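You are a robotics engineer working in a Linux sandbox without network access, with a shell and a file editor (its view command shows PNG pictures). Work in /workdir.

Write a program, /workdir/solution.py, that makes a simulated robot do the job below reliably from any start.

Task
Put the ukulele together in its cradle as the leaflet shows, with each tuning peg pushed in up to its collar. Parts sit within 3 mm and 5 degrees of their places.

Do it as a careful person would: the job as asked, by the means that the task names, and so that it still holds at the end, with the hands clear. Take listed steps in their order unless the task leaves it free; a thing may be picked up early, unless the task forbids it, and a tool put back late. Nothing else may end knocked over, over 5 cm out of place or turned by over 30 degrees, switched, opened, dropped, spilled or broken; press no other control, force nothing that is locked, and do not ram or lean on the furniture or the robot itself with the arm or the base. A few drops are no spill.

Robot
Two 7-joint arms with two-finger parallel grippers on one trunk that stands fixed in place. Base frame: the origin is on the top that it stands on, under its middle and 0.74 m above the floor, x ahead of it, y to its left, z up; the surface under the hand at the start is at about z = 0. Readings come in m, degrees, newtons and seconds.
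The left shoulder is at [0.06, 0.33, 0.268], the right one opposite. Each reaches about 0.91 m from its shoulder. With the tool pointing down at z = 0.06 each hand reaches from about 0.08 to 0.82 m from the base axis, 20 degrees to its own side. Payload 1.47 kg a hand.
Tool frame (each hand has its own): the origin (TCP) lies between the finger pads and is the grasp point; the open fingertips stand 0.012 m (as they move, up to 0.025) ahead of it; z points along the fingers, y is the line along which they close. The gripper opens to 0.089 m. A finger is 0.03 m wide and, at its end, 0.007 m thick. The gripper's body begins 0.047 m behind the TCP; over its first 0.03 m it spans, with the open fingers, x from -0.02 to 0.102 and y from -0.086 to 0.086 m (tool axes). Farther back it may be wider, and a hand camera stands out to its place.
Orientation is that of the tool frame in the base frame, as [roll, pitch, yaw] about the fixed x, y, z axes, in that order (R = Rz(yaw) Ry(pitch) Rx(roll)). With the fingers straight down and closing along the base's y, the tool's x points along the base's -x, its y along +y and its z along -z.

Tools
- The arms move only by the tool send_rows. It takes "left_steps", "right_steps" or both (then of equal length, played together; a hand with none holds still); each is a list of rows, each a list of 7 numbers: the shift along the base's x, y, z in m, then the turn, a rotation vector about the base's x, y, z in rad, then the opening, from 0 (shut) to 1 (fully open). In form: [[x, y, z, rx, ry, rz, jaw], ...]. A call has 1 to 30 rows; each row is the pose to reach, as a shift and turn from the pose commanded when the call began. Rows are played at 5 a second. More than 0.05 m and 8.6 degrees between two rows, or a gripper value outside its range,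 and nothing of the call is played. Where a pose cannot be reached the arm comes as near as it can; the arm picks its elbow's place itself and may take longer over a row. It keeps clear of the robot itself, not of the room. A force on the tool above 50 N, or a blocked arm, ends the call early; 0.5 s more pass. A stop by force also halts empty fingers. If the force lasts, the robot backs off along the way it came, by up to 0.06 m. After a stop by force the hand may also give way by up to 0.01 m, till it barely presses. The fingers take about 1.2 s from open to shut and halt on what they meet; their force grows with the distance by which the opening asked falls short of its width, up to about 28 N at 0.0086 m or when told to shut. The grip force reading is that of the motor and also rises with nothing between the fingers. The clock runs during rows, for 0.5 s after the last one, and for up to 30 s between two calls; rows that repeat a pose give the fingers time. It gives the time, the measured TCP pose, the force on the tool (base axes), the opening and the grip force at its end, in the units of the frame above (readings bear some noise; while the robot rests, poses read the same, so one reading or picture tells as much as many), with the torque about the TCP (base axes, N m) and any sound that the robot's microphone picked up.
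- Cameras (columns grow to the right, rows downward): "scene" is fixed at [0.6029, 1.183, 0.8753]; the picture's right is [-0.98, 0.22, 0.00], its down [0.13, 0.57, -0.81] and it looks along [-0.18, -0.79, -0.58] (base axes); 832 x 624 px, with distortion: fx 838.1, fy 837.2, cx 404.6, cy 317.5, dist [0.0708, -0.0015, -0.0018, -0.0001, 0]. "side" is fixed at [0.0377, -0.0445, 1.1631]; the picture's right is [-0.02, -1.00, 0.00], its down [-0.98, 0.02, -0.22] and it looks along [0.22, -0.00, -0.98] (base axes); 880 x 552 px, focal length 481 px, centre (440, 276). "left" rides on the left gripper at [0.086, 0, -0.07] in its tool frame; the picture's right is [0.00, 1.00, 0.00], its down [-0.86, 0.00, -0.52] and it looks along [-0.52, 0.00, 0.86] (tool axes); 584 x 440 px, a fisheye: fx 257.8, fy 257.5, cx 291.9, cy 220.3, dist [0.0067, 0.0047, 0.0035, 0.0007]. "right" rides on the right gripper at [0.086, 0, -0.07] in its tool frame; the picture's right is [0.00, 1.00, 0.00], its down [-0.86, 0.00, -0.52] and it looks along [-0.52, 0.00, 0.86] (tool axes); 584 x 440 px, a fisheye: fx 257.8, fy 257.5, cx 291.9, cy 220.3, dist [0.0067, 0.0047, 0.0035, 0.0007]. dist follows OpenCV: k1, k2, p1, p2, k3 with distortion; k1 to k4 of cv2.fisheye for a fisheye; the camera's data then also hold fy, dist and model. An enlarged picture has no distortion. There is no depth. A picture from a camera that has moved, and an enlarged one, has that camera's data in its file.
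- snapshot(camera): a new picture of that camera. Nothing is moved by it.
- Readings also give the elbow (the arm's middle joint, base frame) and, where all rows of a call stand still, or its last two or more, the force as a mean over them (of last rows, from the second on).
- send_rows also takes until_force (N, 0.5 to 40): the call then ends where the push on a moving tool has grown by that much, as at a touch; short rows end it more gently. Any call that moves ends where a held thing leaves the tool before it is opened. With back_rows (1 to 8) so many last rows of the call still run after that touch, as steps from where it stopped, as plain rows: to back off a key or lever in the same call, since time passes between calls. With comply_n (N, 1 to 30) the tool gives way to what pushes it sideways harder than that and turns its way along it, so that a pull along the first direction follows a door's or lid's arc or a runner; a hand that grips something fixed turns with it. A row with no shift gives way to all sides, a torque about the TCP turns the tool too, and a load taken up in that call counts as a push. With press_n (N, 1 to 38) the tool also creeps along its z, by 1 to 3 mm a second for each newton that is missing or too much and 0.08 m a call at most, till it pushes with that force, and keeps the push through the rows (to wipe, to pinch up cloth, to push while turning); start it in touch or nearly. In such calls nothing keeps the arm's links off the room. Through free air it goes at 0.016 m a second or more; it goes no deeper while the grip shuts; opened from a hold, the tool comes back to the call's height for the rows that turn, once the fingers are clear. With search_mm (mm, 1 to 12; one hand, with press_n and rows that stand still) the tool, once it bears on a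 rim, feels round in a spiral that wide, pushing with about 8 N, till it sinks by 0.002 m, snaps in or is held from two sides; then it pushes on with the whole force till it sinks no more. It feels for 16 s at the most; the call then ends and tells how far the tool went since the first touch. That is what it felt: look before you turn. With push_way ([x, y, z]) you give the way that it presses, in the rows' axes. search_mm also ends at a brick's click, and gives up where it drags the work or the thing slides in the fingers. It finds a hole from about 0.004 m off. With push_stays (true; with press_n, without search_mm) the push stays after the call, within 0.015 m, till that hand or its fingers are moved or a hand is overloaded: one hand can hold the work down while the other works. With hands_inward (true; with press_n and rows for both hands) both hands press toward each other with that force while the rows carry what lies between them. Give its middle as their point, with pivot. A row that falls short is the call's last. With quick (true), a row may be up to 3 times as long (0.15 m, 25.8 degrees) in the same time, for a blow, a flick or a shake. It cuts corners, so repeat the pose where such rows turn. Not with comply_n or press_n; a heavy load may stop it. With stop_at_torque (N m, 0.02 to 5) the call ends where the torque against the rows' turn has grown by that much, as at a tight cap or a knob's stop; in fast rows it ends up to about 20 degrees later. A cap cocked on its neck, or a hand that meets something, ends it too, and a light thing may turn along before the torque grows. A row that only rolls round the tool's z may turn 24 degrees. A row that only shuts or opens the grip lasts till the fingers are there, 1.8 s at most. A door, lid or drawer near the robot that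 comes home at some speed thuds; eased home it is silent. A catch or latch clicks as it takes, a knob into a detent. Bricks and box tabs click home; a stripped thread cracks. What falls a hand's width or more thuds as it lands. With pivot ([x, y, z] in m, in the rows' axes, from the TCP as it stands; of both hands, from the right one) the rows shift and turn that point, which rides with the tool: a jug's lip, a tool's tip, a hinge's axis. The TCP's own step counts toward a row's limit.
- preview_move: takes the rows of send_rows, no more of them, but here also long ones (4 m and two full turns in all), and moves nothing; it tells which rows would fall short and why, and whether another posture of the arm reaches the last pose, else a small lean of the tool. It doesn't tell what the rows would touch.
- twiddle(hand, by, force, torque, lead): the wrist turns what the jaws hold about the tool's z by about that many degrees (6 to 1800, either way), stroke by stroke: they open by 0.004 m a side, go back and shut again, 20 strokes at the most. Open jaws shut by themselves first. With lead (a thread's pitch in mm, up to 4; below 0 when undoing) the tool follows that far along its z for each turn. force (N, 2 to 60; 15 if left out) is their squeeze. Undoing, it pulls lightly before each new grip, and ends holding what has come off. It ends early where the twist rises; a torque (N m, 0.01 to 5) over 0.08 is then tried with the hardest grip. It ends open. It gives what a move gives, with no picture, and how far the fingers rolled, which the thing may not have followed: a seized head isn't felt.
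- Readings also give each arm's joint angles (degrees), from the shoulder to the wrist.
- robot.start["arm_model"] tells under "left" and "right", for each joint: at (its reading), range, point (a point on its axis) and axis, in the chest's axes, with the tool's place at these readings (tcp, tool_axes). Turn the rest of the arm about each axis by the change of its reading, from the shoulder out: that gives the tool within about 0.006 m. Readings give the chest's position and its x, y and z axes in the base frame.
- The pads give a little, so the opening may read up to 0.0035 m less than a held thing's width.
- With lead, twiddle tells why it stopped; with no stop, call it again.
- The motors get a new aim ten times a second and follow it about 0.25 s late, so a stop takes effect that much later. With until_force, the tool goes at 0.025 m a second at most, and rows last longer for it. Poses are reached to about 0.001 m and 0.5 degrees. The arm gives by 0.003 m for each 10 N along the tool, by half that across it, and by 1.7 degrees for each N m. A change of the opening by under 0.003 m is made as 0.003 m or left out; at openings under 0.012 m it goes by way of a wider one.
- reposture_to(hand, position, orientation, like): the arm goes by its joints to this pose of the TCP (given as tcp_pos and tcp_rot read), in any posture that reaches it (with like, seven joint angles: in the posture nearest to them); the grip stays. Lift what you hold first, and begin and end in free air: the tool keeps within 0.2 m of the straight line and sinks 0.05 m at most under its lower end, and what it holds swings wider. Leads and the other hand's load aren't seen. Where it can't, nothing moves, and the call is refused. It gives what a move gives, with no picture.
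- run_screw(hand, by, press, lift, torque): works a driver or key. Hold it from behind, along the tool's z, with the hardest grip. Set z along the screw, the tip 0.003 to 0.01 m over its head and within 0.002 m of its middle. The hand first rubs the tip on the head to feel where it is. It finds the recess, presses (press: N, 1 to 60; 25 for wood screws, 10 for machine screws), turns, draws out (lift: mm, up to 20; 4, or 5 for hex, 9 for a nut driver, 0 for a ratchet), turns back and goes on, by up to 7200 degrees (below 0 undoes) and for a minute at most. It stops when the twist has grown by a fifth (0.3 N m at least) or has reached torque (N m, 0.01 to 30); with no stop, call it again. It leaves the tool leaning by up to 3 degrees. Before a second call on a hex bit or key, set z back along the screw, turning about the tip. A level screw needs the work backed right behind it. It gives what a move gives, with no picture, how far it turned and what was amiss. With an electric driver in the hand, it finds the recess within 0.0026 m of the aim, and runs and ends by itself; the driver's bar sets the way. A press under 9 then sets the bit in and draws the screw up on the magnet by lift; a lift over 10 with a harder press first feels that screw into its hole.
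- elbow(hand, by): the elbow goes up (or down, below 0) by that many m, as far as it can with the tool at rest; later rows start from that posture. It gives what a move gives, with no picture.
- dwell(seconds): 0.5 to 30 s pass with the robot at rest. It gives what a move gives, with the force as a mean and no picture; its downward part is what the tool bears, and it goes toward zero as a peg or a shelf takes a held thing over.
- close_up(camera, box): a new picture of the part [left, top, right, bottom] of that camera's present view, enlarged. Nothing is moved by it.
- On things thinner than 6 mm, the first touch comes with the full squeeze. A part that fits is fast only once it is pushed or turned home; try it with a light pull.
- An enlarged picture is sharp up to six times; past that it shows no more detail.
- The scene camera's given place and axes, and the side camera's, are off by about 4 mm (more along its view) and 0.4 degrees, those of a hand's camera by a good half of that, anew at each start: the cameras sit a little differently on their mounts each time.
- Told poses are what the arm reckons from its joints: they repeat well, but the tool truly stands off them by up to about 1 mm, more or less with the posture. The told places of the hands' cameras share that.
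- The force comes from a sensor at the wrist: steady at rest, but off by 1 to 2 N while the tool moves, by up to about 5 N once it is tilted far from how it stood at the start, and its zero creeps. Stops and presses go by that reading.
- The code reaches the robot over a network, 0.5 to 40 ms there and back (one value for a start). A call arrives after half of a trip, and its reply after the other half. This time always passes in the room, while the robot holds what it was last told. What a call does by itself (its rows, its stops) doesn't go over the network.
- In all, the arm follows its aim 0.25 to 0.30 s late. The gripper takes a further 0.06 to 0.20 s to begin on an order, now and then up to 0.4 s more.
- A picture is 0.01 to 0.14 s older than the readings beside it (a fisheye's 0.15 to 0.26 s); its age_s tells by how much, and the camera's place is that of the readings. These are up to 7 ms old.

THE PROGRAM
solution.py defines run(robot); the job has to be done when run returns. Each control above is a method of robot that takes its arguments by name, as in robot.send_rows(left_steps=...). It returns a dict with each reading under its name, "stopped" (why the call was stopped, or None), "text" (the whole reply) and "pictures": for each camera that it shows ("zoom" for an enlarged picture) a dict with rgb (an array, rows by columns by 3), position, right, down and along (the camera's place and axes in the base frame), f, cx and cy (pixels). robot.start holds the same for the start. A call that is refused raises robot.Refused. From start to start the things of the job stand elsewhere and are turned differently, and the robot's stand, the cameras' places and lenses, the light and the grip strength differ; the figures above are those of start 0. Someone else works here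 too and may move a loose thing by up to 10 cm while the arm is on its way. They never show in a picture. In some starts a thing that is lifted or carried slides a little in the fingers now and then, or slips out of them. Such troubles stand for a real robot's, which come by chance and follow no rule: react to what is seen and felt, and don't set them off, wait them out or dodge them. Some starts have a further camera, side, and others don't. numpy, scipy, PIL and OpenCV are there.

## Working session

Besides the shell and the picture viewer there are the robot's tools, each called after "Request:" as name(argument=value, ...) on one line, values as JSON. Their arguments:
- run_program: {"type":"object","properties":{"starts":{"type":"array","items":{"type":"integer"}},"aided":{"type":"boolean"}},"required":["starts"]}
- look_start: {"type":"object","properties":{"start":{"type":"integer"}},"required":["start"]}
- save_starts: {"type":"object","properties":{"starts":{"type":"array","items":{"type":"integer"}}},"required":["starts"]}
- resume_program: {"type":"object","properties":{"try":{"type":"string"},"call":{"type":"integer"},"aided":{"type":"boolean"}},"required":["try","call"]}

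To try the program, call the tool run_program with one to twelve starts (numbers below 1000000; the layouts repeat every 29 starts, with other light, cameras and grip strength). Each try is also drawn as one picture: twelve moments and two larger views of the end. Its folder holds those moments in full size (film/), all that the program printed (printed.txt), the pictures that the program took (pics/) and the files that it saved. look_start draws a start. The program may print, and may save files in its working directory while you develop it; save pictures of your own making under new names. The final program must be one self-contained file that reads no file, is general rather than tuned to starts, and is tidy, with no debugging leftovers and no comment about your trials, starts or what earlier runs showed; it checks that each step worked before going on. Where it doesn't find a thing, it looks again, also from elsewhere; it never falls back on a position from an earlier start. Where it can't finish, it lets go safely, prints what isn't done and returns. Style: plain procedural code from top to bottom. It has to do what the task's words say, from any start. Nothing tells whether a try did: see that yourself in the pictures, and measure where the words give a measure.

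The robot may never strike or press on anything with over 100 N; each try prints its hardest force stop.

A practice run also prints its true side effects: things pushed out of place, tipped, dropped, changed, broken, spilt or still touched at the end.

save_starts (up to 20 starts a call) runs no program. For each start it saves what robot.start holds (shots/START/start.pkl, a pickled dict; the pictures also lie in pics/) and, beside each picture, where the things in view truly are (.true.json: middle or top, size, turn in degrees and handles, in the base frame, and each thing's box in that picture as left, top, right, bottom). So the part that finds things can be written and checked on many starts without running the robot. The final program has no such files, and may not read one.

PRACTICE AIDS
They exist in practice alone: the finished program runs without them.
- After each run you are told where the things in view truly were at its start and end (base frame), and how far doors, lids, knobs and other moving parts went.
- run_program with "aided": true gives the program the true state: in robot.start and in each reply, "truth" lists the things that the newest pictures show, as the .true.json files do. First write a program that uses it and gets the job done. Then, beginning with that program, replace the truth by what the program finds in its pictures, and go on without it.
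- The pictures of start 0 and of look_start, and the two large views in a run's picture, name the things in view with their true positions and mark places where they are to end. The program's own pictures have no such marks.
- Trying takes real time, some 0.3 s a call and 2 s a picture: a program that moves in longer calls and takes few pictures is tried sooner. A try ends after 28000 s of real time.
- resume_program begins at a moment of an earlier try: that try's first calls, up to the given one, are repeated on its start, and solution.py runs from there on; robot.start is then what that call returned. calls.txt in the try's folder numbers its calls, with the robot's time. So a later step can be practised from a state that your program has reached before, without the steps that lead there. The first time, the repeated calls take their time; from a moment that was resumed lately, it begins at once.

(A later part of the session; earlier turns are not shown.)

```bash
cd /workdir; cat src/j_pick.py
```

```text
# ---------------------------------------------------------------- picking up

# Edge scores: above the one a fit is trusted at once, below the other it is worthless.
SURE, FAINT = 0.55, 0.32


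def refit(guesses, views, screens):
    """The guesses as the views show them; the search is widened if the last of them fits poorly."""
    fits = [fit(guesses, views, screens, 2.5)]
    for width in 1, 3:
        rough = [rough_fit(each, views, screens, 20) for each in guesses[:-1]]
        rough.append(rough_fit(altered(guesses[-1], doubt=width * guesses[-1].doubt), views, screens, 20))
        fits.append(fit(rough, views, screens, 2.5))
        best = max(fits, key=lambda fitted: sum(each.score for each in fitted))
        if best[-1].score > SURE:
            break
    return best


def guess_in_hand(arm):
    """The load may have slid between the fingers, or turned about the line of their pinch."""
    pinch = arm.tool @ shift_mm(z=fingertip(arm.opening) - 4)
    return guess_of(arm.load.kind.model, arm.load.pose, spread((3, 0.7, 2), (1.5, 6, 1)), pinch)


def lying_flat(kind, pose):
    """The nearest pose in which a thing lies flat on the table."""
    upmost = pose[:3, np.argmax(np.abs(pose[2, :3]))]
    spin = unit(np.cross(upmost * np.sign(upmost[2]), UP)) * np.arccos(min(1, abs(upmost[2])))
    level = nudged(pose @ shift(*kind.middle), np.r_[0, 0, 0, spin]) @ shift(*-kind.middle)
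    return shift(z=-lowest(kind, level)) @ level


def lowest(kind, pose):
    return apply(pose, kind.hull)[:, 2].min()


def locate(cell, thing, views):
    """Measure a loose thing; unless the pictures speak against it, it is taken to lie flat on the table."""
    kind, screens, middle = thing.kind, screens_for(cell, thing), thing.pose @ shift(*thing.kind.middle)
    levers = np.array([np.delete(np.ptp(kind.hull, axis=0), axis).max() / 2 for axis in range(3)])
    best, = refit([guess_of(kind.model, thing.pose, spread(3, np.maximum(2.5, 3 * MM / levers / DEG)), middle)], views, screens)
    sunk = max(0, -lowest(kind, best.pose))
    options = [(50 * sunk - best.score, altered(best, pose=shift(z=sunk) @ best.pose))]
    for lie in kind.lies if lowest(kind, best.pose) < 0.005 and thing.name != "peg" else ():
        flat = lying_flat(kind, middle @ shift(z=-lie[2, 3]) @ lie @ shift(*-kind.middle))
        flat, = refit([guess_of(kind.model, flat, spread((3, 3, 0.3), (0.05, 0.05, 4)))], views, screens)
        options.append((-0.08 - flat.score, flat))
    best = cheapest(options)[1]
    dbg("locate", thing.name, np.array([each.score for _, each in options]), pstr(best.pose), "moved", gap(thing.pose, best.pose))
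    dbg_show("locate", views, thing.kind.model, best.pose, screens_for(cell, thing))
    if best.score < max(FAINT, SURE - 0.12 * misses_at(cell, thing.name, centre_of(thing))):
        miss(cell, thing, f"the {thing.name} is not where it was seen")
    thing.pose = best.pose


def hover_over(tool):
    return shift(z=0.025) @ tool @ shift(z=-0.03)


def step_aside(cell, arm, pose, posture):
    """Take the tool to where it looks down on a pose from the side that has more room."""
    options = [(1, raised(arm, pose))]
    for x, y in (0, 0.07), (0, -0.07), (-0.07, 0), (0.05, 0), (0, 0):
        aside = raised(arm, pose @ shift(x, y, -0.03))
        cost, joints = best_posture(cell, arm, aside, posture)
        if cost < np.inf and bend_between(posture, joints) < 70:
            options.append((-min(room_aloft(cell, arm, joints)[0], 0.02), aside))
    travel(cell, arm, cheapest(options)[1], posture)


def inspect(cell, thing, plan):
    """Measure a lying thing from two places on the way to its grip."""
    arm, near = plan.arm, hover_over(plan.tool)
    park(cell, other_arm(cell, arm))
    set_jaw(cell, arm, plan.jaw)
    step_aside(cell, arm, near, plan.joints)
    views = [picture(cell, arm, apply(thing.pose, thing.kind.hull))]
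    move(cell, arm, raised(arm, near))
    move(cell, arm, near)
    locate(cell, thing, views + [picture(cell, arm, apply(thing.pose, thing.kind.hull))])


def backed_off(tool, distance):
    """The tool drawn back as nearly upward as is possible without its fingers brushing what lies between them."""
    return shift(*distance * unit(UP - tool[:3, 1] * tool[2, 1])) @ tool


def way_out(neck_pose, thing):
    """The shortest level shift that brings a thing out from under the neck."""
    skin, roof = apply(thing.pose, thinned(thing.kind.model.skin, 5 * MM)), apply(neck_pose, KINDS["neck"].model.skin)
    roof = thinned(roof[roof[:, 2] > skin[:, 2].max() + 0.01, :2], 4 * MM)
    shifts = [distance * MM * turn("z", heading)[:3, 0] for distance in range(0, 90, 10) for heading in range(0, 360, 45)]
    return next((each for each in shifts if cdist((skin + each)[:, :2], roof).min(initial=1) > 6 * MM), shifts[0])


def close_on(cell, thing, plan):
    """Bring the open fingers round the thing and shut them; the opening has to show that they hold it."""
    arm, width, above = plan.arm, plan.grip.width, backed_off(plan.tool, 0.022)
    set_jaw(cell, arm, plan.jaw)
    move(cell, arm, above)
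    glide(cell, arm, plan.tool, 2.5, until_force=6)
    if gap(arm.tool, plan.tool)[0] > 2:
        cell.balked.append((arm, plan.tool, (12, 10)))
        glide(cell, arm, above)
        raise RuntimeError(f"the fingers met something beside the {thing.name}")
    set_jaw(cell, arm, 0)
    send(cell, arm, np.zeros((3, 6)))
    dbg("grasped", arm.opening, width, arm.force)
    if not max(1, width - 4.5) < arm.opening < width + 2:
        set_jaw(cell, arm, plan.jaw)
        move(cell, arm, above)
        raise RuntimeError(f"the fingers missed the {thing.name}")
    slide = step_between(inv(plan.grip.tool), inv(arm.tool) @ thing.pose @ plan.twin)
    arm.load, arm.hold = thing, shift(slide[0], 0, slide[2]) @ inv(plan.grip.tool)
    arm.least_opening = max(arm.opening - 6, arm.opening / 2)
    arm.goal, arm.put_back = plan.goal, Record(pose=thing.pose @ plan.twin, tool=plan.tool, joints=plan.joints)


def grasp(cell, thing, plan):
    """Take the thing from the table or the other hand and lift it a little; a picture has to show it held as planned."""
    arm, giver, neck = plan.arm, other_arm(cell, plan.arm), cell.parts[-1].host
    close_on(cell, thing, plan)
    if giver.load:
        arm.put_back = plan.goal
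        release(cell, giver)
        move(cell, giver, giver.tool @ shift(z=-0.08))
        park(cell, giver)
    if neck.fitted and way_out(neck.pose, thing).any():
        move(cell, arm, shift(*way_out(neck.pose, thing) + 0.003 * UP) @ arm.tool, 3)
    move(cell, arm, shift(z=0.03) @ arm.tool, 6)
    views = [picture(cell, arm, apply(thing.pose, thing.kind.hull))]
    held, = refit([guess_in_hand(arm)], views, ())
    dbg("held", held.score, step_between(arm.hold, inv(arm.tool) @ held.pose) / spread(1, 1))
    dbg_show("held", views, held.model, held.pose, [])
    if held.score > FAINT:
        arm.hold = inv(arm.tool) @ held.pose
    if plan.goal.seated and (held.score < FAINT or gap(thing.pose, held.pose)[1] > 10):
        cell.balked.append((arm, plan.tool, (12, 10)))
        raise RuntimeError(f"the {thing.name} does not sit in the fingers as it should")


def release(cell, arm):
    """Open the fingers a little and draw them up."""
    arm.load = None
    set_jaw(cell, arm, max(arm.opening + 7, 13))
    move(cell, arm, backed_off(arm.tool, 0.02) @ shift(z=-0.02), 8)


def set_down(cell, arm, place):
    """Stand the load at a place on the table, and let go; if it has tipped in the fingers, the table rights it."""
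    tool = place.pose @ inv(arm.hold)
    tool = tool if max(gap(tool, place.tool)) < 6 else place.tool
    hanging = max(0, lowest(arm.load.kind, place.pose) - lowest(arm.load.kind, tool @ arm.hold))
    travel(cell, arm, shift(z=0.02 + hanging) @ tool, place.joints)
    glide(cell, arm, shift(z=-0.003) @ tool, 1, until_force=3 + 3 * (hanging > 0.002))
    release(cell, arm)


def choose_grip(cell, thing, seating, aside):
    """A grip that takes the thing to its seat, or to a free place if it is to go aside or is far better gripped there.

    A bar that lies flat goes to the other hand instead, if need be by way of a free place.
    """
    plan, best = None if aside else plan_grip(cell, thing, seating.onward), cheapest(seating.best)[0]
    cost = plan.cost if plan else np.inf
    if cost > best + 4:
        places = free_places(cell, thing, seating.best)
        detours = [(max(2.5, best - 1), to_places(cell, thing, places))]
        if thing.name in BARS and abs(thing.pose[2, 2]) < 0.5:
            flat = [(0, lying_flat(thing.kind, pose @ turn("x", 90))) for _, pose in places]
            detours += [(6, to_other_hand(cell, thing)), (16, to_places(cell, thing, flat))]
        for handicap, onward in detours:
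            detour = plan_grip(cell, thing, onward) if handicap < cost else None
            if detour and detour.cost + handicap < cost:
                plan, cost = detour, detour.cost + handicap
    dbg("plan", thing.name, *([plan.arm.name, plan.goal.seated or plan.grip.across, plan.cost, plan.grip.cost, plan.grip.width, plan.jaw, pstr(plan.grip.tool), plan.joints.round()] if plan else []))
    return plan


def hand_over(cell, giver, seating):
    """Pass a bar to the other hand, in a grip that can stand it upright."""
    thing = giver.load
    travel(cell, giver, giver.goal.pose @ inv(giver.hold), giver.goal.joints)
    plan = choose_grip(cell, thing, seating, aside=True)
    if not plan:
        balk(cell, giver, giver.tool, f"cannot pass the {thing.name} on")
    travel(cell, plan.arm, backed_off(plan.tool, 0.1), plan.joints)
    grasp(cell, thing, plan)
    return plan


def pick_up(cell, thing, seating, aside=False):
    """Look closely at the thing, and take it as soon as the best grip is the one that the hand hovers over."""
    looked = None
    for look in range(5):
        plan = choose_grip(cell, thing, seating, aside)
        if look and not plan:
            break
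        if not plan:
            locate(cell, thing, circle_over(cell, cell.arms, apply(thing.pose, thing.kind.hull)))
        elif looked and plan.arm is looked.arm and max(np.divide(gap(plan.tool, looked.tool), (40, 20))) < 1:
            grasp(cell, thing, plan)
            return hand_over(cell, plan.arm, seating) if plan.grip.across == "edges" else plan
        else:
            inspect(cell, thing, plan)
        looked = plan
    raise RuntimeError(f"there is no grip on the {thing.name}")
```

```bash
cd /workdir; cat src/k_fit.py src/m_run.py
```

```text
# ---------------------------------------------------------------- fitting a part

SEATED = 1.5
HEADSTOCK_WIDTH = 56.1
LOOSE_HOST = spread((2.5, 2.5, 0.7), (0.2, 0.2, 0.5))
KNOWN_HOST = spread(0.2, 0.07)


def nearest_seat(thing, pose=None):
    """Of the like poses in which a part may be seated, the one that is turned least from a pose, by default its own."""
    return min((seat for _, seat in seats_of(thing)), key=lambda seat: gap(seat, thing.pose if pose is None else pose)[1])


def still_out(thing):
    """How far, in mm, the part has yet to go in at the joint that lags most."""
    return np.max((apply(nearest_seat(thing), thing.joints) - apply(thing.pose, thing.joints)) @ way_in(thing)) / MM


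def off_line(thing):
    """How far, in mm, the middle of a part is from the line along which it goes in."""
    return norm(np.cross(apply(nearest_seat(thing), thing.kind.middle) - centre_of(thing), way_in(thing))) / MM


def started(thing):
    """Whether the part is in line with its seat and some way in."""
    return off_line(thing) < 4 and gap(nearest_seat(thing), thing.pose)[1] < 10 and -3 < still_out(thing) < thing.depth - 2.5


def at_hole(thing):
    """Whether the part is a peg that stands where, unless it is held, only its hole can bear it."""
    return thing.name == "peg" and off_line(thing) < 8 and abs(still_out(thing)) < thing.depth + 12


def is_home(thing):
    """Whether the part is seated; only the string guide is free to slide along its seat."""
    return started(thing) and still_out(thing) < SEATED and (thing.name != "string guide" or off_line(thing) < 1.8)


def tool_at(arm, out):
    """The pose of the tool that holds its load in line with the seat, so many mm out of it."""
    return shift(*-way_in(arm.load) * out * MM) @ nearest_seat(arm.load, arm.goal.pose) @ inv(arm.hold)


def note_pose(cell, thing, pose):
    """Give a thing a new pose; the parts fitted to it go along."""
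    for part in cell.things:
        if part.host is thing and part.fitted:
            note_pose(cell, part, pose @ inv(thing.pose) @ part.pose)
    thing.pose = pose


def follow_neck(cell, peg, views):
    """Measure the neck at a peg's hole. It swings in the cradle, and one edge of its slots is much like the next."""
    neck, screens = peg.host, screens_for(cell, peg.host, peg)
    poses = [neck.pose] + [neck.host.home @ turn("z", swing) @ neck.seat for swing in np.linspace(*both(1.5), 7)]
    guesses = [guess_of(neck.kind.model, pose, LOOSE_HOST, pose @ peg.seat) for pose in poses]
    best = max((fit([guess], views, screens, 2.5)[0] for guess in guesses), key=lambda each: each.score)
    dbg("neck", best.score, step_between(final_pose(peg), best.pose @ peg.seat) / spread(1, 1))
    if best.score < FAINT:
        raise RuntimeError("the headstock cannot be made out")
    note_pose(cell, neck, best.pose)


def measure_joint(cell, thing, views, guess=None):
    """Measure a part and what it goes into in the same views; gives the part's edge score."""
    if thing.name == "peg":
        follow_neck(cell, thing, views)
    host, seat = thing.host, nearest_seat(thing)
    guesses = [guess_of(host.kind.model, host.pose, thing.host_doubt, shift(*apply(seat, thing.joints).mean(axis=0))),
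               guess or guess_of(thing.kind.model, thing.pose, spread(2.5, 3))]
    seen_host, seen_part = refit(guesses, views, screens_for(cell, thing, host))
    dbg("sight", len(views), (seen_host.score, seen_part.score), "host", step_between(seat, seen_host.pose @ inv(host.pose) @ seat) / spread(1, 1), "part", step_between(thing.pose, seen_part.pose) / spread(1, 1))
    dbg_show("host", views, seen_host.model, seen_host.pose, screens_for(cell, thing, host))
    dbg_show("part", views, seen_part.model, seen_part.pose, screens_for(cell, thing, host))
    if seen_host.score > FAINT:
        note_pose(cell, host, seen_host.pose)
    if seen_host.score > SURE and thing.name != "peg":
        thing.host_doubt = KNOWN_HOST
    if seen_part.score > FAINT:
        thing.pose = seen_part.pose
    return seen_part.score


def sight_seat(cell, arms, thing):
    """Measure a part at its seat, from the working hand and the watching one."""
    arm, seat = arms[0], nearest_seat(thing)
    around = (thing.joints[:, None] + np.array(corners(both(30), both(30), [0])) * MM).reshape(-1, 3)
    close = np.vstack([apply(thing.pose, around), apply(seat, around)])
    whole = np.vstack([close, apply(thing.pose, thing.kind.hull)])
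    views = [picture(cell, each, points) for each in arms for points in ([close, whole] if thing.name == "neck" else [whole])]
    if measure_joint(cell, thing, views, arm.load and guess_in_hand(arm)) < FAINT:
        raise RuntimeError(f"the {thing.name} cannot be made out at its seat")
    arm.hold = inv(arm.tool) @ thing.pose


def examine(cell, parts):
    """Look at some parts that ought to be at their seats from all round, and note which of them are home."""
    views = circle_over(cell, cell.arms, np.vstack([apply(part.pose, part.kind.hull) + 0.015 * np.array(corner)
                                                    for part in parts for corner in corners(both(1), both(1), [0])]))
    for part in parts:
        part.host_doubt = LOOSE_HOST
        part.strayed = measure_joint(cell, part, views) < FAINT + 0.1
        part.fitted = not part.strayed and is_home(part)
        dbg("examined", part.name, part.fitted, still_out(part), step_between(np.eye(4), inv(nearest_seat(part)) @ part.pose) / spread(1, 1))


def bring_to_seat(cell, arm):
    """Carry the load to its seat, which is measured from the side first, since the load may hide it."""
    thing = arm.load
    step_aside(cell, arm, tool_at(arm, thing.depth + 8), arm.goal.joints)
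    sight_seat(cell, [arm], thing)
    move(cell, arm, raised(arm, tool_at(arm, thing.depth + 8)))


def with_watcher(cell, arm, thing, posture):
    """The working hand, and the other one if it could be brought to watch the seat."""
    points = thing.kind.model.point
    near = apply(nearest_seat(thing), thinned(points[cdist(points, thing.joints).min(axis=1) < 0.03], 0.005))
    watcher = other_arm(cell, arm)
    return [arm, watcher] if watch(cell, watcher, near - way_in(thing) * (thing.depth + 4) * MM, posture) else [arm]


def feel_about(cell, arm, radius):
    """Slide the load round in a spiral under a light push, so that it finds its way down."""
    turns = np.linspace(0, 6 * np.pi, 27)
    spiral = np.c_[np.cos(turns), np.sin(turns)] * np.linspace(0.3, radius, 27)[:, None] * MM
    send(cell, arm, np.pad(spiral, ((0, 3), (0, 4))), press_n=3, push_way=[0, 0, -1])


def lower_in(cell, arms, thing):
    """Lower the held part into its seat; where it catches, feel about, and failing that lift it and aim anew."""
    arm = arms[0]
    for trial in range(5):
        for out in 12, 4:
            move(cell, arm, tool_at(arm, thing.depth + out), 5)
            sight_seat(cell, arms, thing)
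        glide(cell, arm, tool_at(arm, thing.depth + 2), 1)
        for out, enough in (thing.depth - 4.5, thing.depth - 2.3), (-3, thing.drop + SEATED):
            glide(cell, arm, tool_at(arm, out), 0.7, until_force=3 + trial)
            dbg("fed", still_out(thing), "of", thing.depth, step_between(nearest_seat(thing), thing.pose) / spread(1, 1))
            if still_out(thing) > enough:
                feel_about(cell, arm, 1.2 + 0.3 * trial)
                dbg("felt", still_out(thing), arm.force)
            sight_seat(cell, arms, thing)
            dbg("seen", still_out(thing), step_between(nearest_seat(thing), thing.pose) / spread(1, 1))
            if still_out(thing) > enough:
                break
        else:
            return
        glide(cell, arm, shift_mm(z=thing.depth + 6 - still_out(thing)) @ arm.aim, 2)
    raise RuntimeError(f"the {thing.name} does not go in")


# ---------------------------------------------------------------- the pegs

@functools.lru_cache(maxsize=None)
def stances():
    """Poses of the tool, as (handicap, pose), whose shut fingers stand against the y-z plane from the side of +x."""
    options = []
    for heading, along, outward in itertools.product((0, 90, 180, 270), range(-60, 61, 15), (0, 16)):
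        axes = turn("y", outward) @ turn("x", along) @ turn("z", heading) @ POINTING_DOWN @ shift_mm(z=8 - fingertip(0))
        fingers = apply(axes, gripper_model(0).skin) / MM
        options.append((abs(along) / 40 + outward / 14, shift_mm(-fingers[np.abs(fingers[:, 2]) < 5, 0].min()) @ axes))
    return sorted(options, key=lambda option: option[0])


def stance(cell, arm, faces, beside, obstacles):
    """The best way to stand shut fingers against one of some faces, each given by a frame whose x points out of it.

    beside lists postures of the other arm. Gives (cost, joints above the place, face, tool pose).
    """
    best = np.inf, None, None, None
    for face, (handicap, against) in itertools.product(faces, stances()):
        pose, near = face @ against, face @ shift(0.007) @ against
        cost = handicap + 2 * (face is not faces[0]) + 0.7 * (gap(arm.tool, pose)[1] > 5) + 4 * balks_at(cell, arm, pose)
        strain, joints = best_posture(cell, arm, pose, beside=beside) if cost < best[0] else (np.inf, None)
        if cost + strain < best[0]:
            cost += crowding(cell, obstacles, shift(z=-0.004) @ near, 0, 0)
            above, lifted = best_posture(cell, arm, shift(z=0.07) @ near, joints, beside)
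            if cost + max(strain, above) < best[0] and bend_between(joints, lifted) < 45:
                best = cost + max(strain, above), lifted, face, pose
    return best


def stand_against(cell, arm, peg, faces, beside):
    cost, joints, face, pose = stance(cell, arm, faces, beside, obstacles_near(cell, peg, nearest_seat(peg)))
    if cost == np.inf:
        raise RuntimeError(f"the {arm.name} hand has no room at the headstock")
    dbg("stance", arm.name, cost, pstr(inv(face) @ pose), joints.round())
    near = shift(*face[:3, 0] * 0.007) @ pose
    set_jaw(cell, arm, 0)
    if max(gap(arm.tool, pose)) > 4:
        travel(cell, arm, shift(z=0.02) @ near, joints)
        move(cell, arm, near, 5)
    glide(cell, arm, pose, 1, until_force=4)


def far_faces(cell, peg):
    """Where a peg may be backed, the neck being in line with the body: on the peg opposite, else on the headstock."""
    face = final_pose(peg) @ shift_mm(HEADSTOCK_WIDTH)
    face[2, 3] = (peg.host.pose @ peg.seat)[2, 3]
    if any(other.fitted and other.seat[0, 3] == peg.seat[0, 3] for other in named(cell, "peg")):
        return [face @ shift(-peg.kind.hull[:, 0].min())]
    return [face @ shift_mm(y=y) for y in (0, -18, 18)]


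def squeeze(cell, arm, peg, distance, most):
    """Push a peg in by a distance (mm), or till it is home, while the other hand bears the push instead of the cradle.

    The arms give way like springs, so both are steered by their readings and unwound together afterwards.
    """
    backer, push = other_arm(cell, arm), np.r_[way_in(peg), 0, 0, 0]
    starts = aims = arm.aim, backer.aim
    rests, out, slack, station, sliding = (arm.force, backer.force), still_out(peg), 0, 0, peg.hardest_push
    for _ in range(70):
        ahead, astray = step_between(starts[0], arm.tool), step_between(starts[1], backer.tool)
        closed = (ahead - astray) @ push / MM
        force, backing = (rests[0] - arm.force) @ push[:3], (backer.force - rests[1]) @ push[:3]
        slack = min(closed, 6) if min(force - 2, backing - 1) < 0 else slack
        sliding = max(sliding, force) if closed - slack < out - 1.5 else sliding
        peg.hardest_push = max(peg.hardest_push, force)
        dbg("squeeze", closed - slack, force, backing, astray[:3] / MM)
        if closed - slack > distance or force > min(most, sliding + 6):
            break
        give = 0.4 * np.clip(force - backing - np.clip(force - backing, *both(0.7)), *both(3.5)) * (abs(station) < 8)
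        station -= give
        steps = ((1.4 - give) * MM * push - 0.6 * (ahead - (closed + station) * MM * push),
                 -0.4 * MM * push - 0.6 * (astray - station * MM * push))
        aims = list(map(nudged, aims, steps))
        if send(cell, arm, *[np.outer([0.5, 1], step) for step in steps]):
            aims = arm.tool, backer.tool
            break
    shares = np.minimum(np.arange(1, 13) / 10, 1)
    send(cell, arm, *[np.outer(shares, step_between(aim, each.tool)) for aim, each in zip(aims, (arm, backer))])
    dbg("unwound", arm.force, backer.force)


def start_peg(cell, arms, peg):
    """Push the held peg part of the way in; the fingers' grip is too weak for the rest."""
    arm, backer = arms
    move(cell, arm, tool_at(arm, peg.depth + 8), 8)
    stand_against(cell, backer, peg, far_faces(cell, peg), [arm.joints, arm.goal.joints])
    sight_seat(cell, arms, peg)
    first_hold = arm.hold
    for _ in range(4):
        if not started(peg):
            move(cell, arm, tool_at(arm, peg.depth + 3), 3)
            sight_seat(cell, arms, peg)
            glide(cell, arm, tool_at(arm, peg.depth), 1)
        squeeze(cell, arm, peg, 7, 25)
        sight_seat(cell, arms, peg)
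        dbg("seen", still_out(peg), step_between(nearest_seat(peg), peg.pose) / spread(1, 1))
        if still_out(peg) < 15 or gap(first_hold, arm.hold)[0] > 3:
            break
    if not started(peg):
        raise RuntimeError("the peg does not go in")


def press_home(cell, arms, peg):
    """Push a started peg home by the end of its button, between the shut fingers of both hands.

    Before they let go, the hands bring the neck back in line with the cradle.
    """
    (arm, backer), neck, push = arms, peg.host, np.r_[way_in(peg), 0, 0, 0]
    end = neck.pose @ peg.seat @ shift(peg.kind.hull[:, 0].min() - still_out(peg) * MM) @ turn("z", 180)
    stand_against(cell, arm, peg, [end], backer.joints)
    stand_against(cell, backer, peg, far_faces(cell, peg), arm.joints)
    squeeze(cell, arm, peg, still_out(peg) + 5, 40)
    headstock = apply(neck.pose @ peg.seat, corners((-0.01, 0.07), both(0.04), [0]))
    follow_neck(cell, peg, [picture(cell, each, headstock) for each in arms])
    astray = np.clip(step_between(final_pose(peg), neck.pose @ peg.seat) @ push, *both(0.006))
    dbg("astray", 0.0, astray / MM)
    along, apart = np.r_[np.linspace(0, -astray, 8), np.full(6, -astray)], np.clip(np.arange(-8, 6), 0, 4) * 1.7 * MM
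    send(cell, arm, np.outer(along - apart, push), np.outer(along + apart, push))
    note_pose(cell, neck, nudged(neck.pose, -astray * push))
    peg.pose = nearest_seat(peg)
    for each in arms:
        move(cell, each, shift(z=0.04) @ each.tool)


# ---------------------------------------------------------------- the job

# The steps of the leaflet: the part, what it goes into, its pose there, how deep it goes in,
# how far above its seat it is let go, and the points of it that are joined (mm).
STEPS = [
    ("brace", "body", shift_mm(-19.7, 0, 0) @ turn("z", 90), 13, 0, corners(both(60), [0], [-8])),
    ("neck", "body", shift_mm(120.15, 0, 3.35), 36, 0, [(-8, 0, -39)]),
    ("soundboard", "body", shift_mm(0, 0, 3.3), 6.7, 0, corners((-80, 80), both(55), [0])),
    ("rosette", "soundboard", shift_mm(45.16, 0, 4), 8, 3.5, corners(both(16), both(16), [-8])),
    ("bridge", "soundboard", shift_mm(-51.65, 0, 9) @ turn("z", 90), 8.4, 0, corners(both(28), [0], [-9])),
    ("saddle", "bridge", shift_mm(0, 0, 10), 6, 0, corners(both(18), [0], [-8])),
    ("string guide", "neck", shift_mm(175.7, 0, 10) @ turn("z", 90), 6, 0, corners(both(16), [0], [-8])),
    ("fretboard", "neck", shift_mm(71, 0, 5.4), 5.8, 0, corners((-50.7, 57.6), [0], [-5.4])),
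] + [("peg", "neck", shift_mm(x, 28.05 * side, -14.5) @ turn("z", -90 * side), 26.5, 0, [(24, 0, 0)])
     for side in both(1) for x in (216.4, 261.2)]


def new_cell(robot):
    """Everything that the program knows about the robot and the table."""
    arms = []
    for name in HANDS:
        model = robot.start["arm_model"][name]
        sign = np.sign(model["axis"][0][2])
        arms.append(Record(name=name, signs=np.array([sign, 1] * 3 + [sign]), limits=np.array(model["range"]),
                           shoulder=np.add(model["point"][0], robot.start["chest position"]),
                           parked=np.array([-35 if name == "left" else 0, -22, 0, 90, 0, 112, 0.0]),
                           aim=np.eye(4), mount=np.eye(4), jaw=FULL_OPENING, load=None, table=None))
    things = [Record(name=name, kind=KINDS[name], pose=None, strayed=True, host=None, home=None)
              for name in ("leaflet", "body", "rack", "holder")]
    for name, host, seat, depth, drop, joints in STEPS:
        host = next(thing for thing in things if thing.name == host)
        things.append(Record(name=name, kind=KINDS[name], pose=None, strayed=True, host=host, seat=seat, depth=depth,
                             drop=drop, joints=np.array(joints) * MM, fitted=False, workers=arms, hardest_push=0))
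    cell = Record(robot=robot, arms=arms, things=things, parts=[thing for thing in things if thing.host],
                  stand=stand_model(arms), views=[], balked=[], misses=[], chance=np.random.default_rng(0), last_flown=None,
                  near=np.array([-0.1, -0.55]), far=np.array([0.7, 0.7]))
    take_readings(cell, robot.start)
    return cell


def stand_clear(cell):
    """Put back what is held (but leave a peg that sticks in its hole), and raise both arms."""
    for arm in sorted(cell.arms, key=lambda arm: (bool(arm.load), arm is not cell.last_flown)):
        if arm.load and at_hole(arm.load):
            if started(arm.load) or glide(cell, arm, shift(*-way_in(arm.load) * 0.02) @ arm.aim, 1, until_force=4):
                release(cell, arm)
        if arm.load:
            set_down(cell, arm, arm.put_back)
        park(cell, arm)


def in_the_way(cell, part, neck):
    """Whether the neck, once fitted, would make a loose part hard to get at."""
    seated = apply(final_pose(neck), thinned(neck.kind.model.skin, 0.01))
    if part.strayed or cdist(seated[:, :2], apply(part.pose, part.kind.patch)[:, :2]).min() > 0.08:
        return False
    if way_out(final_pose(neck), part).any():
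        return True
    lying, neck.pose = neck.pose, final_pose(neck)
    plan = plan_grip(cell, part)
    neck.pose = lying
    sooner = plan_grip(cell, part)
    dbg("in the way?", part.name, plan and plan.cost, sooner and sooner.cost)
    return bool(sooner) and (not plan or plan.cost > sooner.cost + 2.5)


def put_aside(cell, part):
    plan = pick_up(cell, part, seating_of(cell, part), aside=True)
    set_down(cell, plan.arm, plan.goal)


def fetch(cell, part):
    """Pick a part up in a grip that seats it, if need be by way of a free place on the table."""
    seating = seating_of(cell, part)
    for _ in range(4):
        plan = pick_up(cell, part, seating)
        if plan.goal.seated:
            return plan
        set_down(cell, plan.arm, plan.goal)
    raise RuntimeError(f"no grip brings the {part.name} to its seat")


def install(cell, part):
    """Do one step of the leaflet, or what is left of it, and see that it worked."""
    if part.strayed:
        find_again(cell, part)
    if started(part) or at_hole(part):
        examine(cell, [part])
        stand_clear(cell)
    if not (part.fitted or part.strayed or at_hole(part)):
        plan = fetch(cell, part)
        part.workers, part.host_doubt = [plan.arm, other_arm(cell, plan.arm)], LOOSE_HOST
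        bring_to_seat(cell, plan.arm)
        if part.name == "peg":
            start_peg(cell, part.workers, part)
        else:
            part.workers = with_watcher(cell, plan.arm, part, plan.goal.joints)
            lower_in(cell, part.workers, part)
        release(cell, plan.arm)
        sight_seat(cell, part.workers, part)
        part.fitted = is_home(part) and part.name != "peg"
    if at_hole(part) and not (part.fitted or part.strayed):
        press_home(cell, part.workers, part)
        examine(cell, [part])
    dbg("RESULT", part.name, still_out(part), step_between(np.eye(4), inv(nearest_seat(part)) @ part.pose) / spread(1, 1))
    if not part.fitted:
        raise RuntimeError(f"the {part.name} is not home")


def persevere(cell, action, *arguments):
    """Do something; after a trouble, put things in order and try again."""
    cell.balked.clear()
    for attempt in range(7):
        try:
            if attempt:
                stand_clear(cell)
            return action(cell, *arguments)
        except (RuntimeError, cell.robot.Refused) as trouble:
            dbg("TROUBLE", trouble, "@", "/".join(frame.name for frame in __import__("traceback").extract_tb(trouble.__traceback__)[1:]))
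            last_trouble = trouble
    raise RuntimeError(last_trouble)


def install_missing(cell, parts):
    for part in [part for part in parts if not part.fitted]:
        for later in cell.parts[2:] if part.name == "neck" else ():
            if in_the_way(cell, later, part):
                persevere(cell, put_aside, later)
        persevere(cell, install, part)


def assemble(cell):
    """The leaflet's steps in two stages; after each, the loose-sitting parts are looked over till all are home."""
    persevere(cell, survey)
    on_body, on_neck, pegs = cell.parts[3:6], cell.parts[6:8], cell.parts[8:]
    for last, groups in (6, [on_body]), (12, [pegs, on_neck, on_body]):
        for _ in range(5):
            if not all(part.fitted for part in cell.parts[:last]):
                install_missing(cell, cell.parts[:last])
                for group in groups:
                    persevere(cell, examine, group)
    if not all(part.fitted for part in cell.parts):
        raise RuntimeError("not all parts stay in place")


def run(robot):
    cell = new_cell(robot)
    try:
        assemble(cell)
        print("The ukulele is assembled.")
    except RuntimeError as trouble:
        print(f"Stopped, because {trouble}. Not fitted:", ", ".join(part.name for part in cell.parts if not part.fitted))
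    try:
        stand_clear(cell)
    except (RuntimeError, robot.Refused) as trouble:
        print(f"The arms could not be parked, because {trouble}.")
        for arm in cell.arms:
            with contextlib.suppress(RuntimeError, robot.Refused):
                if arm.load:
                    glide(cell, arm, shift(z=-arm.tool[2, 3]) @ arm.tool, until_force=3)
                    release(cell, arm)
                move(cell, arm, raised(arm, arm.tool))
```

```bash
cd /workdir/dev; cat tr.sh d.sh; ./tr.sh 023 125 131 143 | cut -c1-220
```

```text
#!/bin/bash
# tr.sh run [starts]: results and troubles
r=$(printf %03d $1); shift
for d in $(if [ $# = 0 ]; then ls -dv /workdir/runs/${r}_start*; else for s in "$@"; do echo /workdir/runs/${r}_start$s; done; fi); do
echo "== ${d##*start} $(tail -1 $d/dbg.txt)"
grep -E "TROUBLE|RESULT|Error" $d/dbg.txt | sed -E 's/(RESULT [a-z ]+ [-0-9.]+) .*/\1/; s/install\///; s/\/balk//; s/TROUBLE (the )?/! /; s/RESULT //' | awk '{k=$0; sub(/^\[[0-9]+\] /,"",k); if(k==p){n++} else {if(NR>1) printf "%s; ", (n>1?" x" n:""); printf "%s", substr($0,1,140); n=1; p=k}} END{print (n>1?" x" n:"")}'
done
#!/bin/bash
# d.sh run start a b: dbg lines of these calls
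awk -v a=$3 -v b=$4 '{n=substr($1,2)+0; if(n>=a&&n<=b) print substr($0,1,190)}' /workdir/runs/$(printf %03d $1)_start$2/dbg.txt
== 125 

== 131 

== 143 
tail: cannot open '/workdir/runs/019_start125/dbg.txt' for reading: No such file or directory
grep: /workdir/runs/019_start125/dbg.txt: No such file or directory
tail: cannot open '/workdir/runs/019_start131/dbg.txt' for reading: No such file or directory
grep: /workdir/runs/019_start131/dbg.txt: No such file or directory
tail: cannot open '/workdir/runs/019_start143/dbg.txt' for reading: No such file or directory
grep: /workdir/runs/019_start143/dbg.txt: No such file or directory
```

```bash
cd /workdir/dev; ./tr.sh 23 125 131 143 | cut -c1-2200
```

```text
== 125 [586] real 2129.98 cpu 357.15
[124] brace -0.07; [212] neck -0.3; [255] soundboard 0.04; [302] rosette -0.39; [346] bridge -0.47; [388] saddle 1.67; [388] ! saddle is not home @ install; [402] saddle 0.25; [466] ! string guide is not where it was seen @ fetch/pick_up/inspect/locate/miss x2; [584] ! no arm can look there @ fetch/pick_up/vantage x5
== 131 [519] real 2192.37 cpu 380.55
[124] brace -0.05; [167] ! neck slipped out of the fingers @ bring_to_seat/step_aside/travel/fly/swing/take_readings; [235] neck -0.36; [252] ! soundboard slipped out of the fingers @ fetch/pick_up/grasp/move/glide/send/take_readings; [308] soundboard -0.1; [374] rosette -0.36; [419] bridge -0.19; [438] ! saddle slipped out of the fingers @ bring_to_seat/step_aside/travel/fly/swing/take_readings; [461] ! there is no grip on the saddle @ fetch/pick_up x6
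== 143 [490] real 2539.15 cpu 539.54
[126] brace -0.36; [208] neck -0.34; [251] soundboard -0.09; [294] rosette -0.38; [320] ! bridge slipped out of the fingers @ bring_to_seat/move/glide/send/take_readings; [400] bridge -0.22; [417] ! fingers missed the saddle @ fetch/pick_up/grasp/close_on; [430] ! there is no grip on the saddle @ fetch/pick_up x6
```

```bash
cd /workdir/dev; ./d.sh 23 125 0 130 | grep -E "found|way" | cut -c1-170; ./d.sh 23 125 402 586 | cut -c1-170 | head -40
```

```text
[40] found leaflet [(0.76, [647.0, 85.0, 132.0]), (0.59, [644.0, 50.0, 133.0])]
[40] found body [(0.73, [320.0, 180.0, 34.0]), (0.31, [340.0, 164.0, 30.0])]
[67] found soundboard [(0.75, [407.0, 475.0, 22.0]), (0.31, [374.0, 454.0, 19.0])]
[67] found neck [(0.77, [476.0, -98.0, 30.0]), (0.15, [326.0, 136.0, 29.0])]
[67] found fretboard [(0.76, [484.0, 201.0, 19.0]), (0.39, [488.0, 184.0, 12.0])]
[67] found rack [(0.45, [354.0, -360.0, 12.0]), (0.15, [293.0, -31.0, 13.0])]
[67] found holder [(0.79, [235.0, -50.0, 7.0]), (0.41, [182.0, -194.0, 7.0])]
[67] found rosette [(0.75, [474.0, -424.0, 6.0])]
[67] found bridge [(0.8, [589.0, -279.0, 5.0]), (0.23, [307.0, 437.0, 11.0])]
[67] found brace [(0.77, [177.0, -197.0, 8.0]), (0.48, [161.0, -213.0, 7.0])]
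[81] found peg [(0.58, [315.0, -389.0, 20.0]), (0.53, [314.0, -333.0, 20.0]), (0.52, [394.0, -389.0, 21.0]), (0.43, [385.0, -347.0, 16.0])]
[81] found saddle [(0.83, [197.0, 149.0, 9.0]), (0.4, [-31.0, 329.0, 8.0])]
[81] found string guide [(0.29, [283.0, 414.0, 2.0]), (0.28, [361.0, 16.0, 12.0])]
[402] sight 2 [0.65 0.96] host [1.53 -0.17 1.5 -0.41 0.28 -0.02] part [-1.23 0.6 -0.01 0.67 -0.41 -0.04]
[402] RESULT saddle 0.25 [0.13 0.31 0.16 0.47 0.25 -0.64]
[416] review rosette 0.85 [0.08 -0.36 0.58 -0.11 0.39 -0.01]
[416] review bridge 0.67 [-0.26 -0.1 0.64 -0.58 -0.18 0.16]
[416] review saddle 0.87 [-0.39 0.01 0.48 -0.29 -0.11 0.06]
[456] found string guide [(0.31, [282.0, 414.0, 3.0]), (0.26, [352.0, 415.0, 1.0])]
[456] plan string guide left ends 10.46 3.84 36 45.0 [-0.0 -25.88 -6.24][180.0 -75.0 90.0] [-24.0 -14.0 5.0 171.0 -3.0 29.0 -20.0]
[466] locate string guide [0.4 0.36 0.38] [286.02 413.44 -0.02][180.0 -0.0 90.15] moved [4.97 98.3]
[466] TROUBLE the string guide is not where it was seen @ install/fetch/pick_up/inspect/locate/miss
[482] found string guide [(0.26, [355.0, 416.0, 13.0]), (0.23, [284.0, 415.0, 6.0])]
[520] found string guide [(0.31, [353.0, 415.0, 3.0]), (0.25, [-42.0, 20.0, 12.0])]
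[520] plan string guide left ends 8.08 3.58 36 45.0 [-0.0 -25.71 -8.0][-90.0 90.0 0.0] [-29.0 -4.0 14.0 163.0 -2.0 21.0 -16.0]
[530] locate string guide [0.44 0.4 0.38] [362.74 414.78 2.8][90.0 0.0 90.17] moved [2.83 3.22]
[530] TROUBLE the string guide is not where it was seen @ install/fetch/pick_up/inspect/locate/miss
[546] found string guide [(0.24, [280.0, 460.0, 12.0]), (0.21, [283.0, 415.0, 5.0])]
[584] found string guide [(0.34, [62.0, 5.0, 79.0]), (0.22, [-7.0, -17.0, 76.0])]
[584] plan string guide
[584] TROUBLE no arm can look there @ install/fetch/pick_up/vantage
[586] plan string guide
[586] TROUBLE no arm can look there @ install/fetch/pick_up/vantage
[586] plan string guide
[586] TROUBLE no arm can look there @ install/fetch/pick_up/vantage
[586] plan string guide
[586] TROUBLE no arm can look there @ install/fetch/pick_up/vantage
[586] plan string guide
[586] TROUBLE no arm can look there @ install/fetch/pick_up/vantage
[586] real 2129.98 cpu 357.15
```

```bash
cd /workdir/dev; ./d.sh 23 131 419 470 | cut -c1-200 | head -20; echo; ./d.sh 23 143 400 440 | cut -c1-200 | head -20
```

```text
[419] sight 2 [0.85 0.71] host [-0.11 -0.03 0.13 -0.01 0.03 -0.02] part [-0.16 -0.29 -0.31 -0.38 -0.13 0.32]
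[419] RESULT bridge -0.19 [0.36 0.37 -0.23 -0.28 0.09 -0.3]
[421] plan saddle right True 4.33 2.39 4 13.0 [0.0 0.0 20.5][180.0 0.0 180.0] [37.0 11.0 3.0 141.0 -6.0 27.0 124.0]
[429] locate saddle [0.81 0.88 0.53] [383.09 -58.3 15.39][-0.02 -0.01 101.64] moved [0.77 2.69]
[429] plan saddle right True 4.08 1.9 4 13.0 [0.0 0.0 16.5][180.0 0.0 180.0] [35.0 13.0 5.0 139.0 -2.0 29.0 120.0]
[434] grasped 4.1 4 [-0.6 0.3 0.7]
[436] held 0.96 [-0.07 0.06 -1.2 -0.08 -3.03 0.0]
[438] SAYS stopped (right hand): the held thing left the tool
[438] TROUBLE the saddle slipped out of the fingers @ install/bring_to_seat/step_aside/travel/fly/swing/take_readings
[453] found saddle [(0.53, [541.0, 19.0, 8.0]), (0.41, [544.0, 163.0, 9.0])]
[453] plan saddle
[461] locate saddle [0.77 0.46 0.25] [539.8 17.2 8.33][-115.84 -9.49 92.5] moved [7.23 79.4]
[461] plan saddle
[461] TROUBLE there is no grip on the saddle @ install/fetch/pick_up
[464] plan saddle

[400] sight 2 [0.8 0.75] host [-0.09 -0.12 0.11 -0.01 0.04 -0.04] part [-0.03 0.32 -0.13 -0.74 -0.06 0.25]
[400] RESULT bridge -0.22 [0.42 -0.17 -0.29 -0.43 0.13 0.69]
[402] plan saddle left ends 8.59 4.06 39 48.0 [-0.0 -23.95 -18.0][-90.0 -90.0 0.0] [44.0 16.0 2.0 135.0 -5.0 27.0 -132.0]
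[410] locate saddle [0.89 0.89 0.46] [374.82 11.64 1.94][90.0 -0.0 88.05] moved [1.12 2.49]
[410] plan saddle left ends 7.64 4.42 39 48.0 [-0.0 -24.45 -18.0][-90.0 -90.0 0.0] [43.0 17.0 2.0 133.0 -1.0 30.0 -136.0]
[415] grasped 0.0 39 [-0.3 1.6 3.8]
[417] TROUBLE the fingers missed the saddle @ install/fetch/pick_up/grasp/close_on
[422] plan saddle left ends 8.04 4.42 39 48.0 [-0.0 -24.45 -18.0][-90.0 -90.0 0.0] [43.0 17.0 2.0 133.0 -1.0 30.0 -136.0]
[430] locate saddle [0.9 0.72 0.29] [376.31 16.61 1.82][90.0 -0.0 88.51] moved [5.19 0.46]
[430] plan saddle
[430] TROUBLE there is no grip on the saddle @ install/fetch/pick_up
[435] plan saddle
```

```bash
cd /workdir/dev; cat show.py | head -40; python show.py 23 131:461 143:410,430; ls /workdir/runs/023_start131 /workdir/runs/023_start131/film | head -40
```

```text
# show.py run start call[:tag] ... : draws the fits logged at these calls
from t7 import *
def loadview(n,s,call,pose,_c={}):
    d=rundir(n,s)
    if d not in _c:
        L=pickle.load(open(d+'/log.pkl','rb'));F=sorted(glob.glob(d+'/pics/*_zoom.png'),key=lambda f:int(f.split('/')[-1].split('_')[0]))
        I=[i for i,(name,kw,r) in enumerate(L) if name=='close_up' and 'refused' not in r];_c[d]=L,dict(zip(I[::-1],F[::-1]))
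    L,F=_c[d];c=load(F[call]);c.update(hand=L[call][1]['camera'],tag='wide',i=call);v=mk(c)
    if pose is not None: v.pose=pose
    r=[x[2] for x in L[:call+1] if 'left_tcp_pos' in x[2]][-1];v.tools={}
    for h in HANDS:
        T=shift(*r[h+'_tcp_pos']);T[:3,:3]=Rotation.from_euler('xyz',r[h+'_tcp_rot'],degrees=True).as_matrix();v.tools[h]=T
        v.screens.append((gripper_model(round(r[h+'_opening']*1e3),0,2),T))
    return v
def entries(n,s):
    M=lambda a:CRADLE if a=='cradle' else KINDS[a].model
    for call,tag,vs,name,pose,scr in pickle.load(open(rundir(n,s)+'/show.pkl','rb')):
        yield Record(call=call,tag=tag,name=name,model=M(name),pose=pose,screens=[(M(a),p) for a,p in scr],views=lambda vs=vs:[loadview(n,s,c,p) for c,p in vs])
if __name__=='__main__':
    n=int(sys.argv[1]);ims=[];lab=[]
    for a in sys.argv[2:]:
        s,calls=a.split(':');s=int(s);E=list(entries(n,s))
        for c in calls.split(','):
            raw=c.endswith('r');c=int(c.rstrip('r'));e=[x for x in E if x.call==c]
            for v in (e[0].views() if e else [loadview(n,s,c,None)]):
                ims.append(draw(v,[] if raw else [(x.model,x.pose) for x in e],screens=[(x.model,x.pose) for x in e]+([q for q in e[0].screens if all(q[0] is not x.model for x in e)] if e else [])));lab.append(f'{s}:{v.i}')
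    k=len(ims);sheet(ims,min(k,3) if k<=6 else 4 if k<=12 else 6,500 if k<=6 else 400 if k<=12 else 300,labels=lab)
/workdir/runs/023_start131:
calls.txt
dbg.txt
film
film.png
log.pkl
pics
printed.txt
show.pkl
solution.py

/workdir/runs/023_start131/film:
00_0s.png
01_27s.png
02_63s.png
03_90s.png
04_144s.png
05_220s.png
06_320s.png
07_399s.png
08_503s.png
09_638s.png
10_893s.png
11_1037s.png
```

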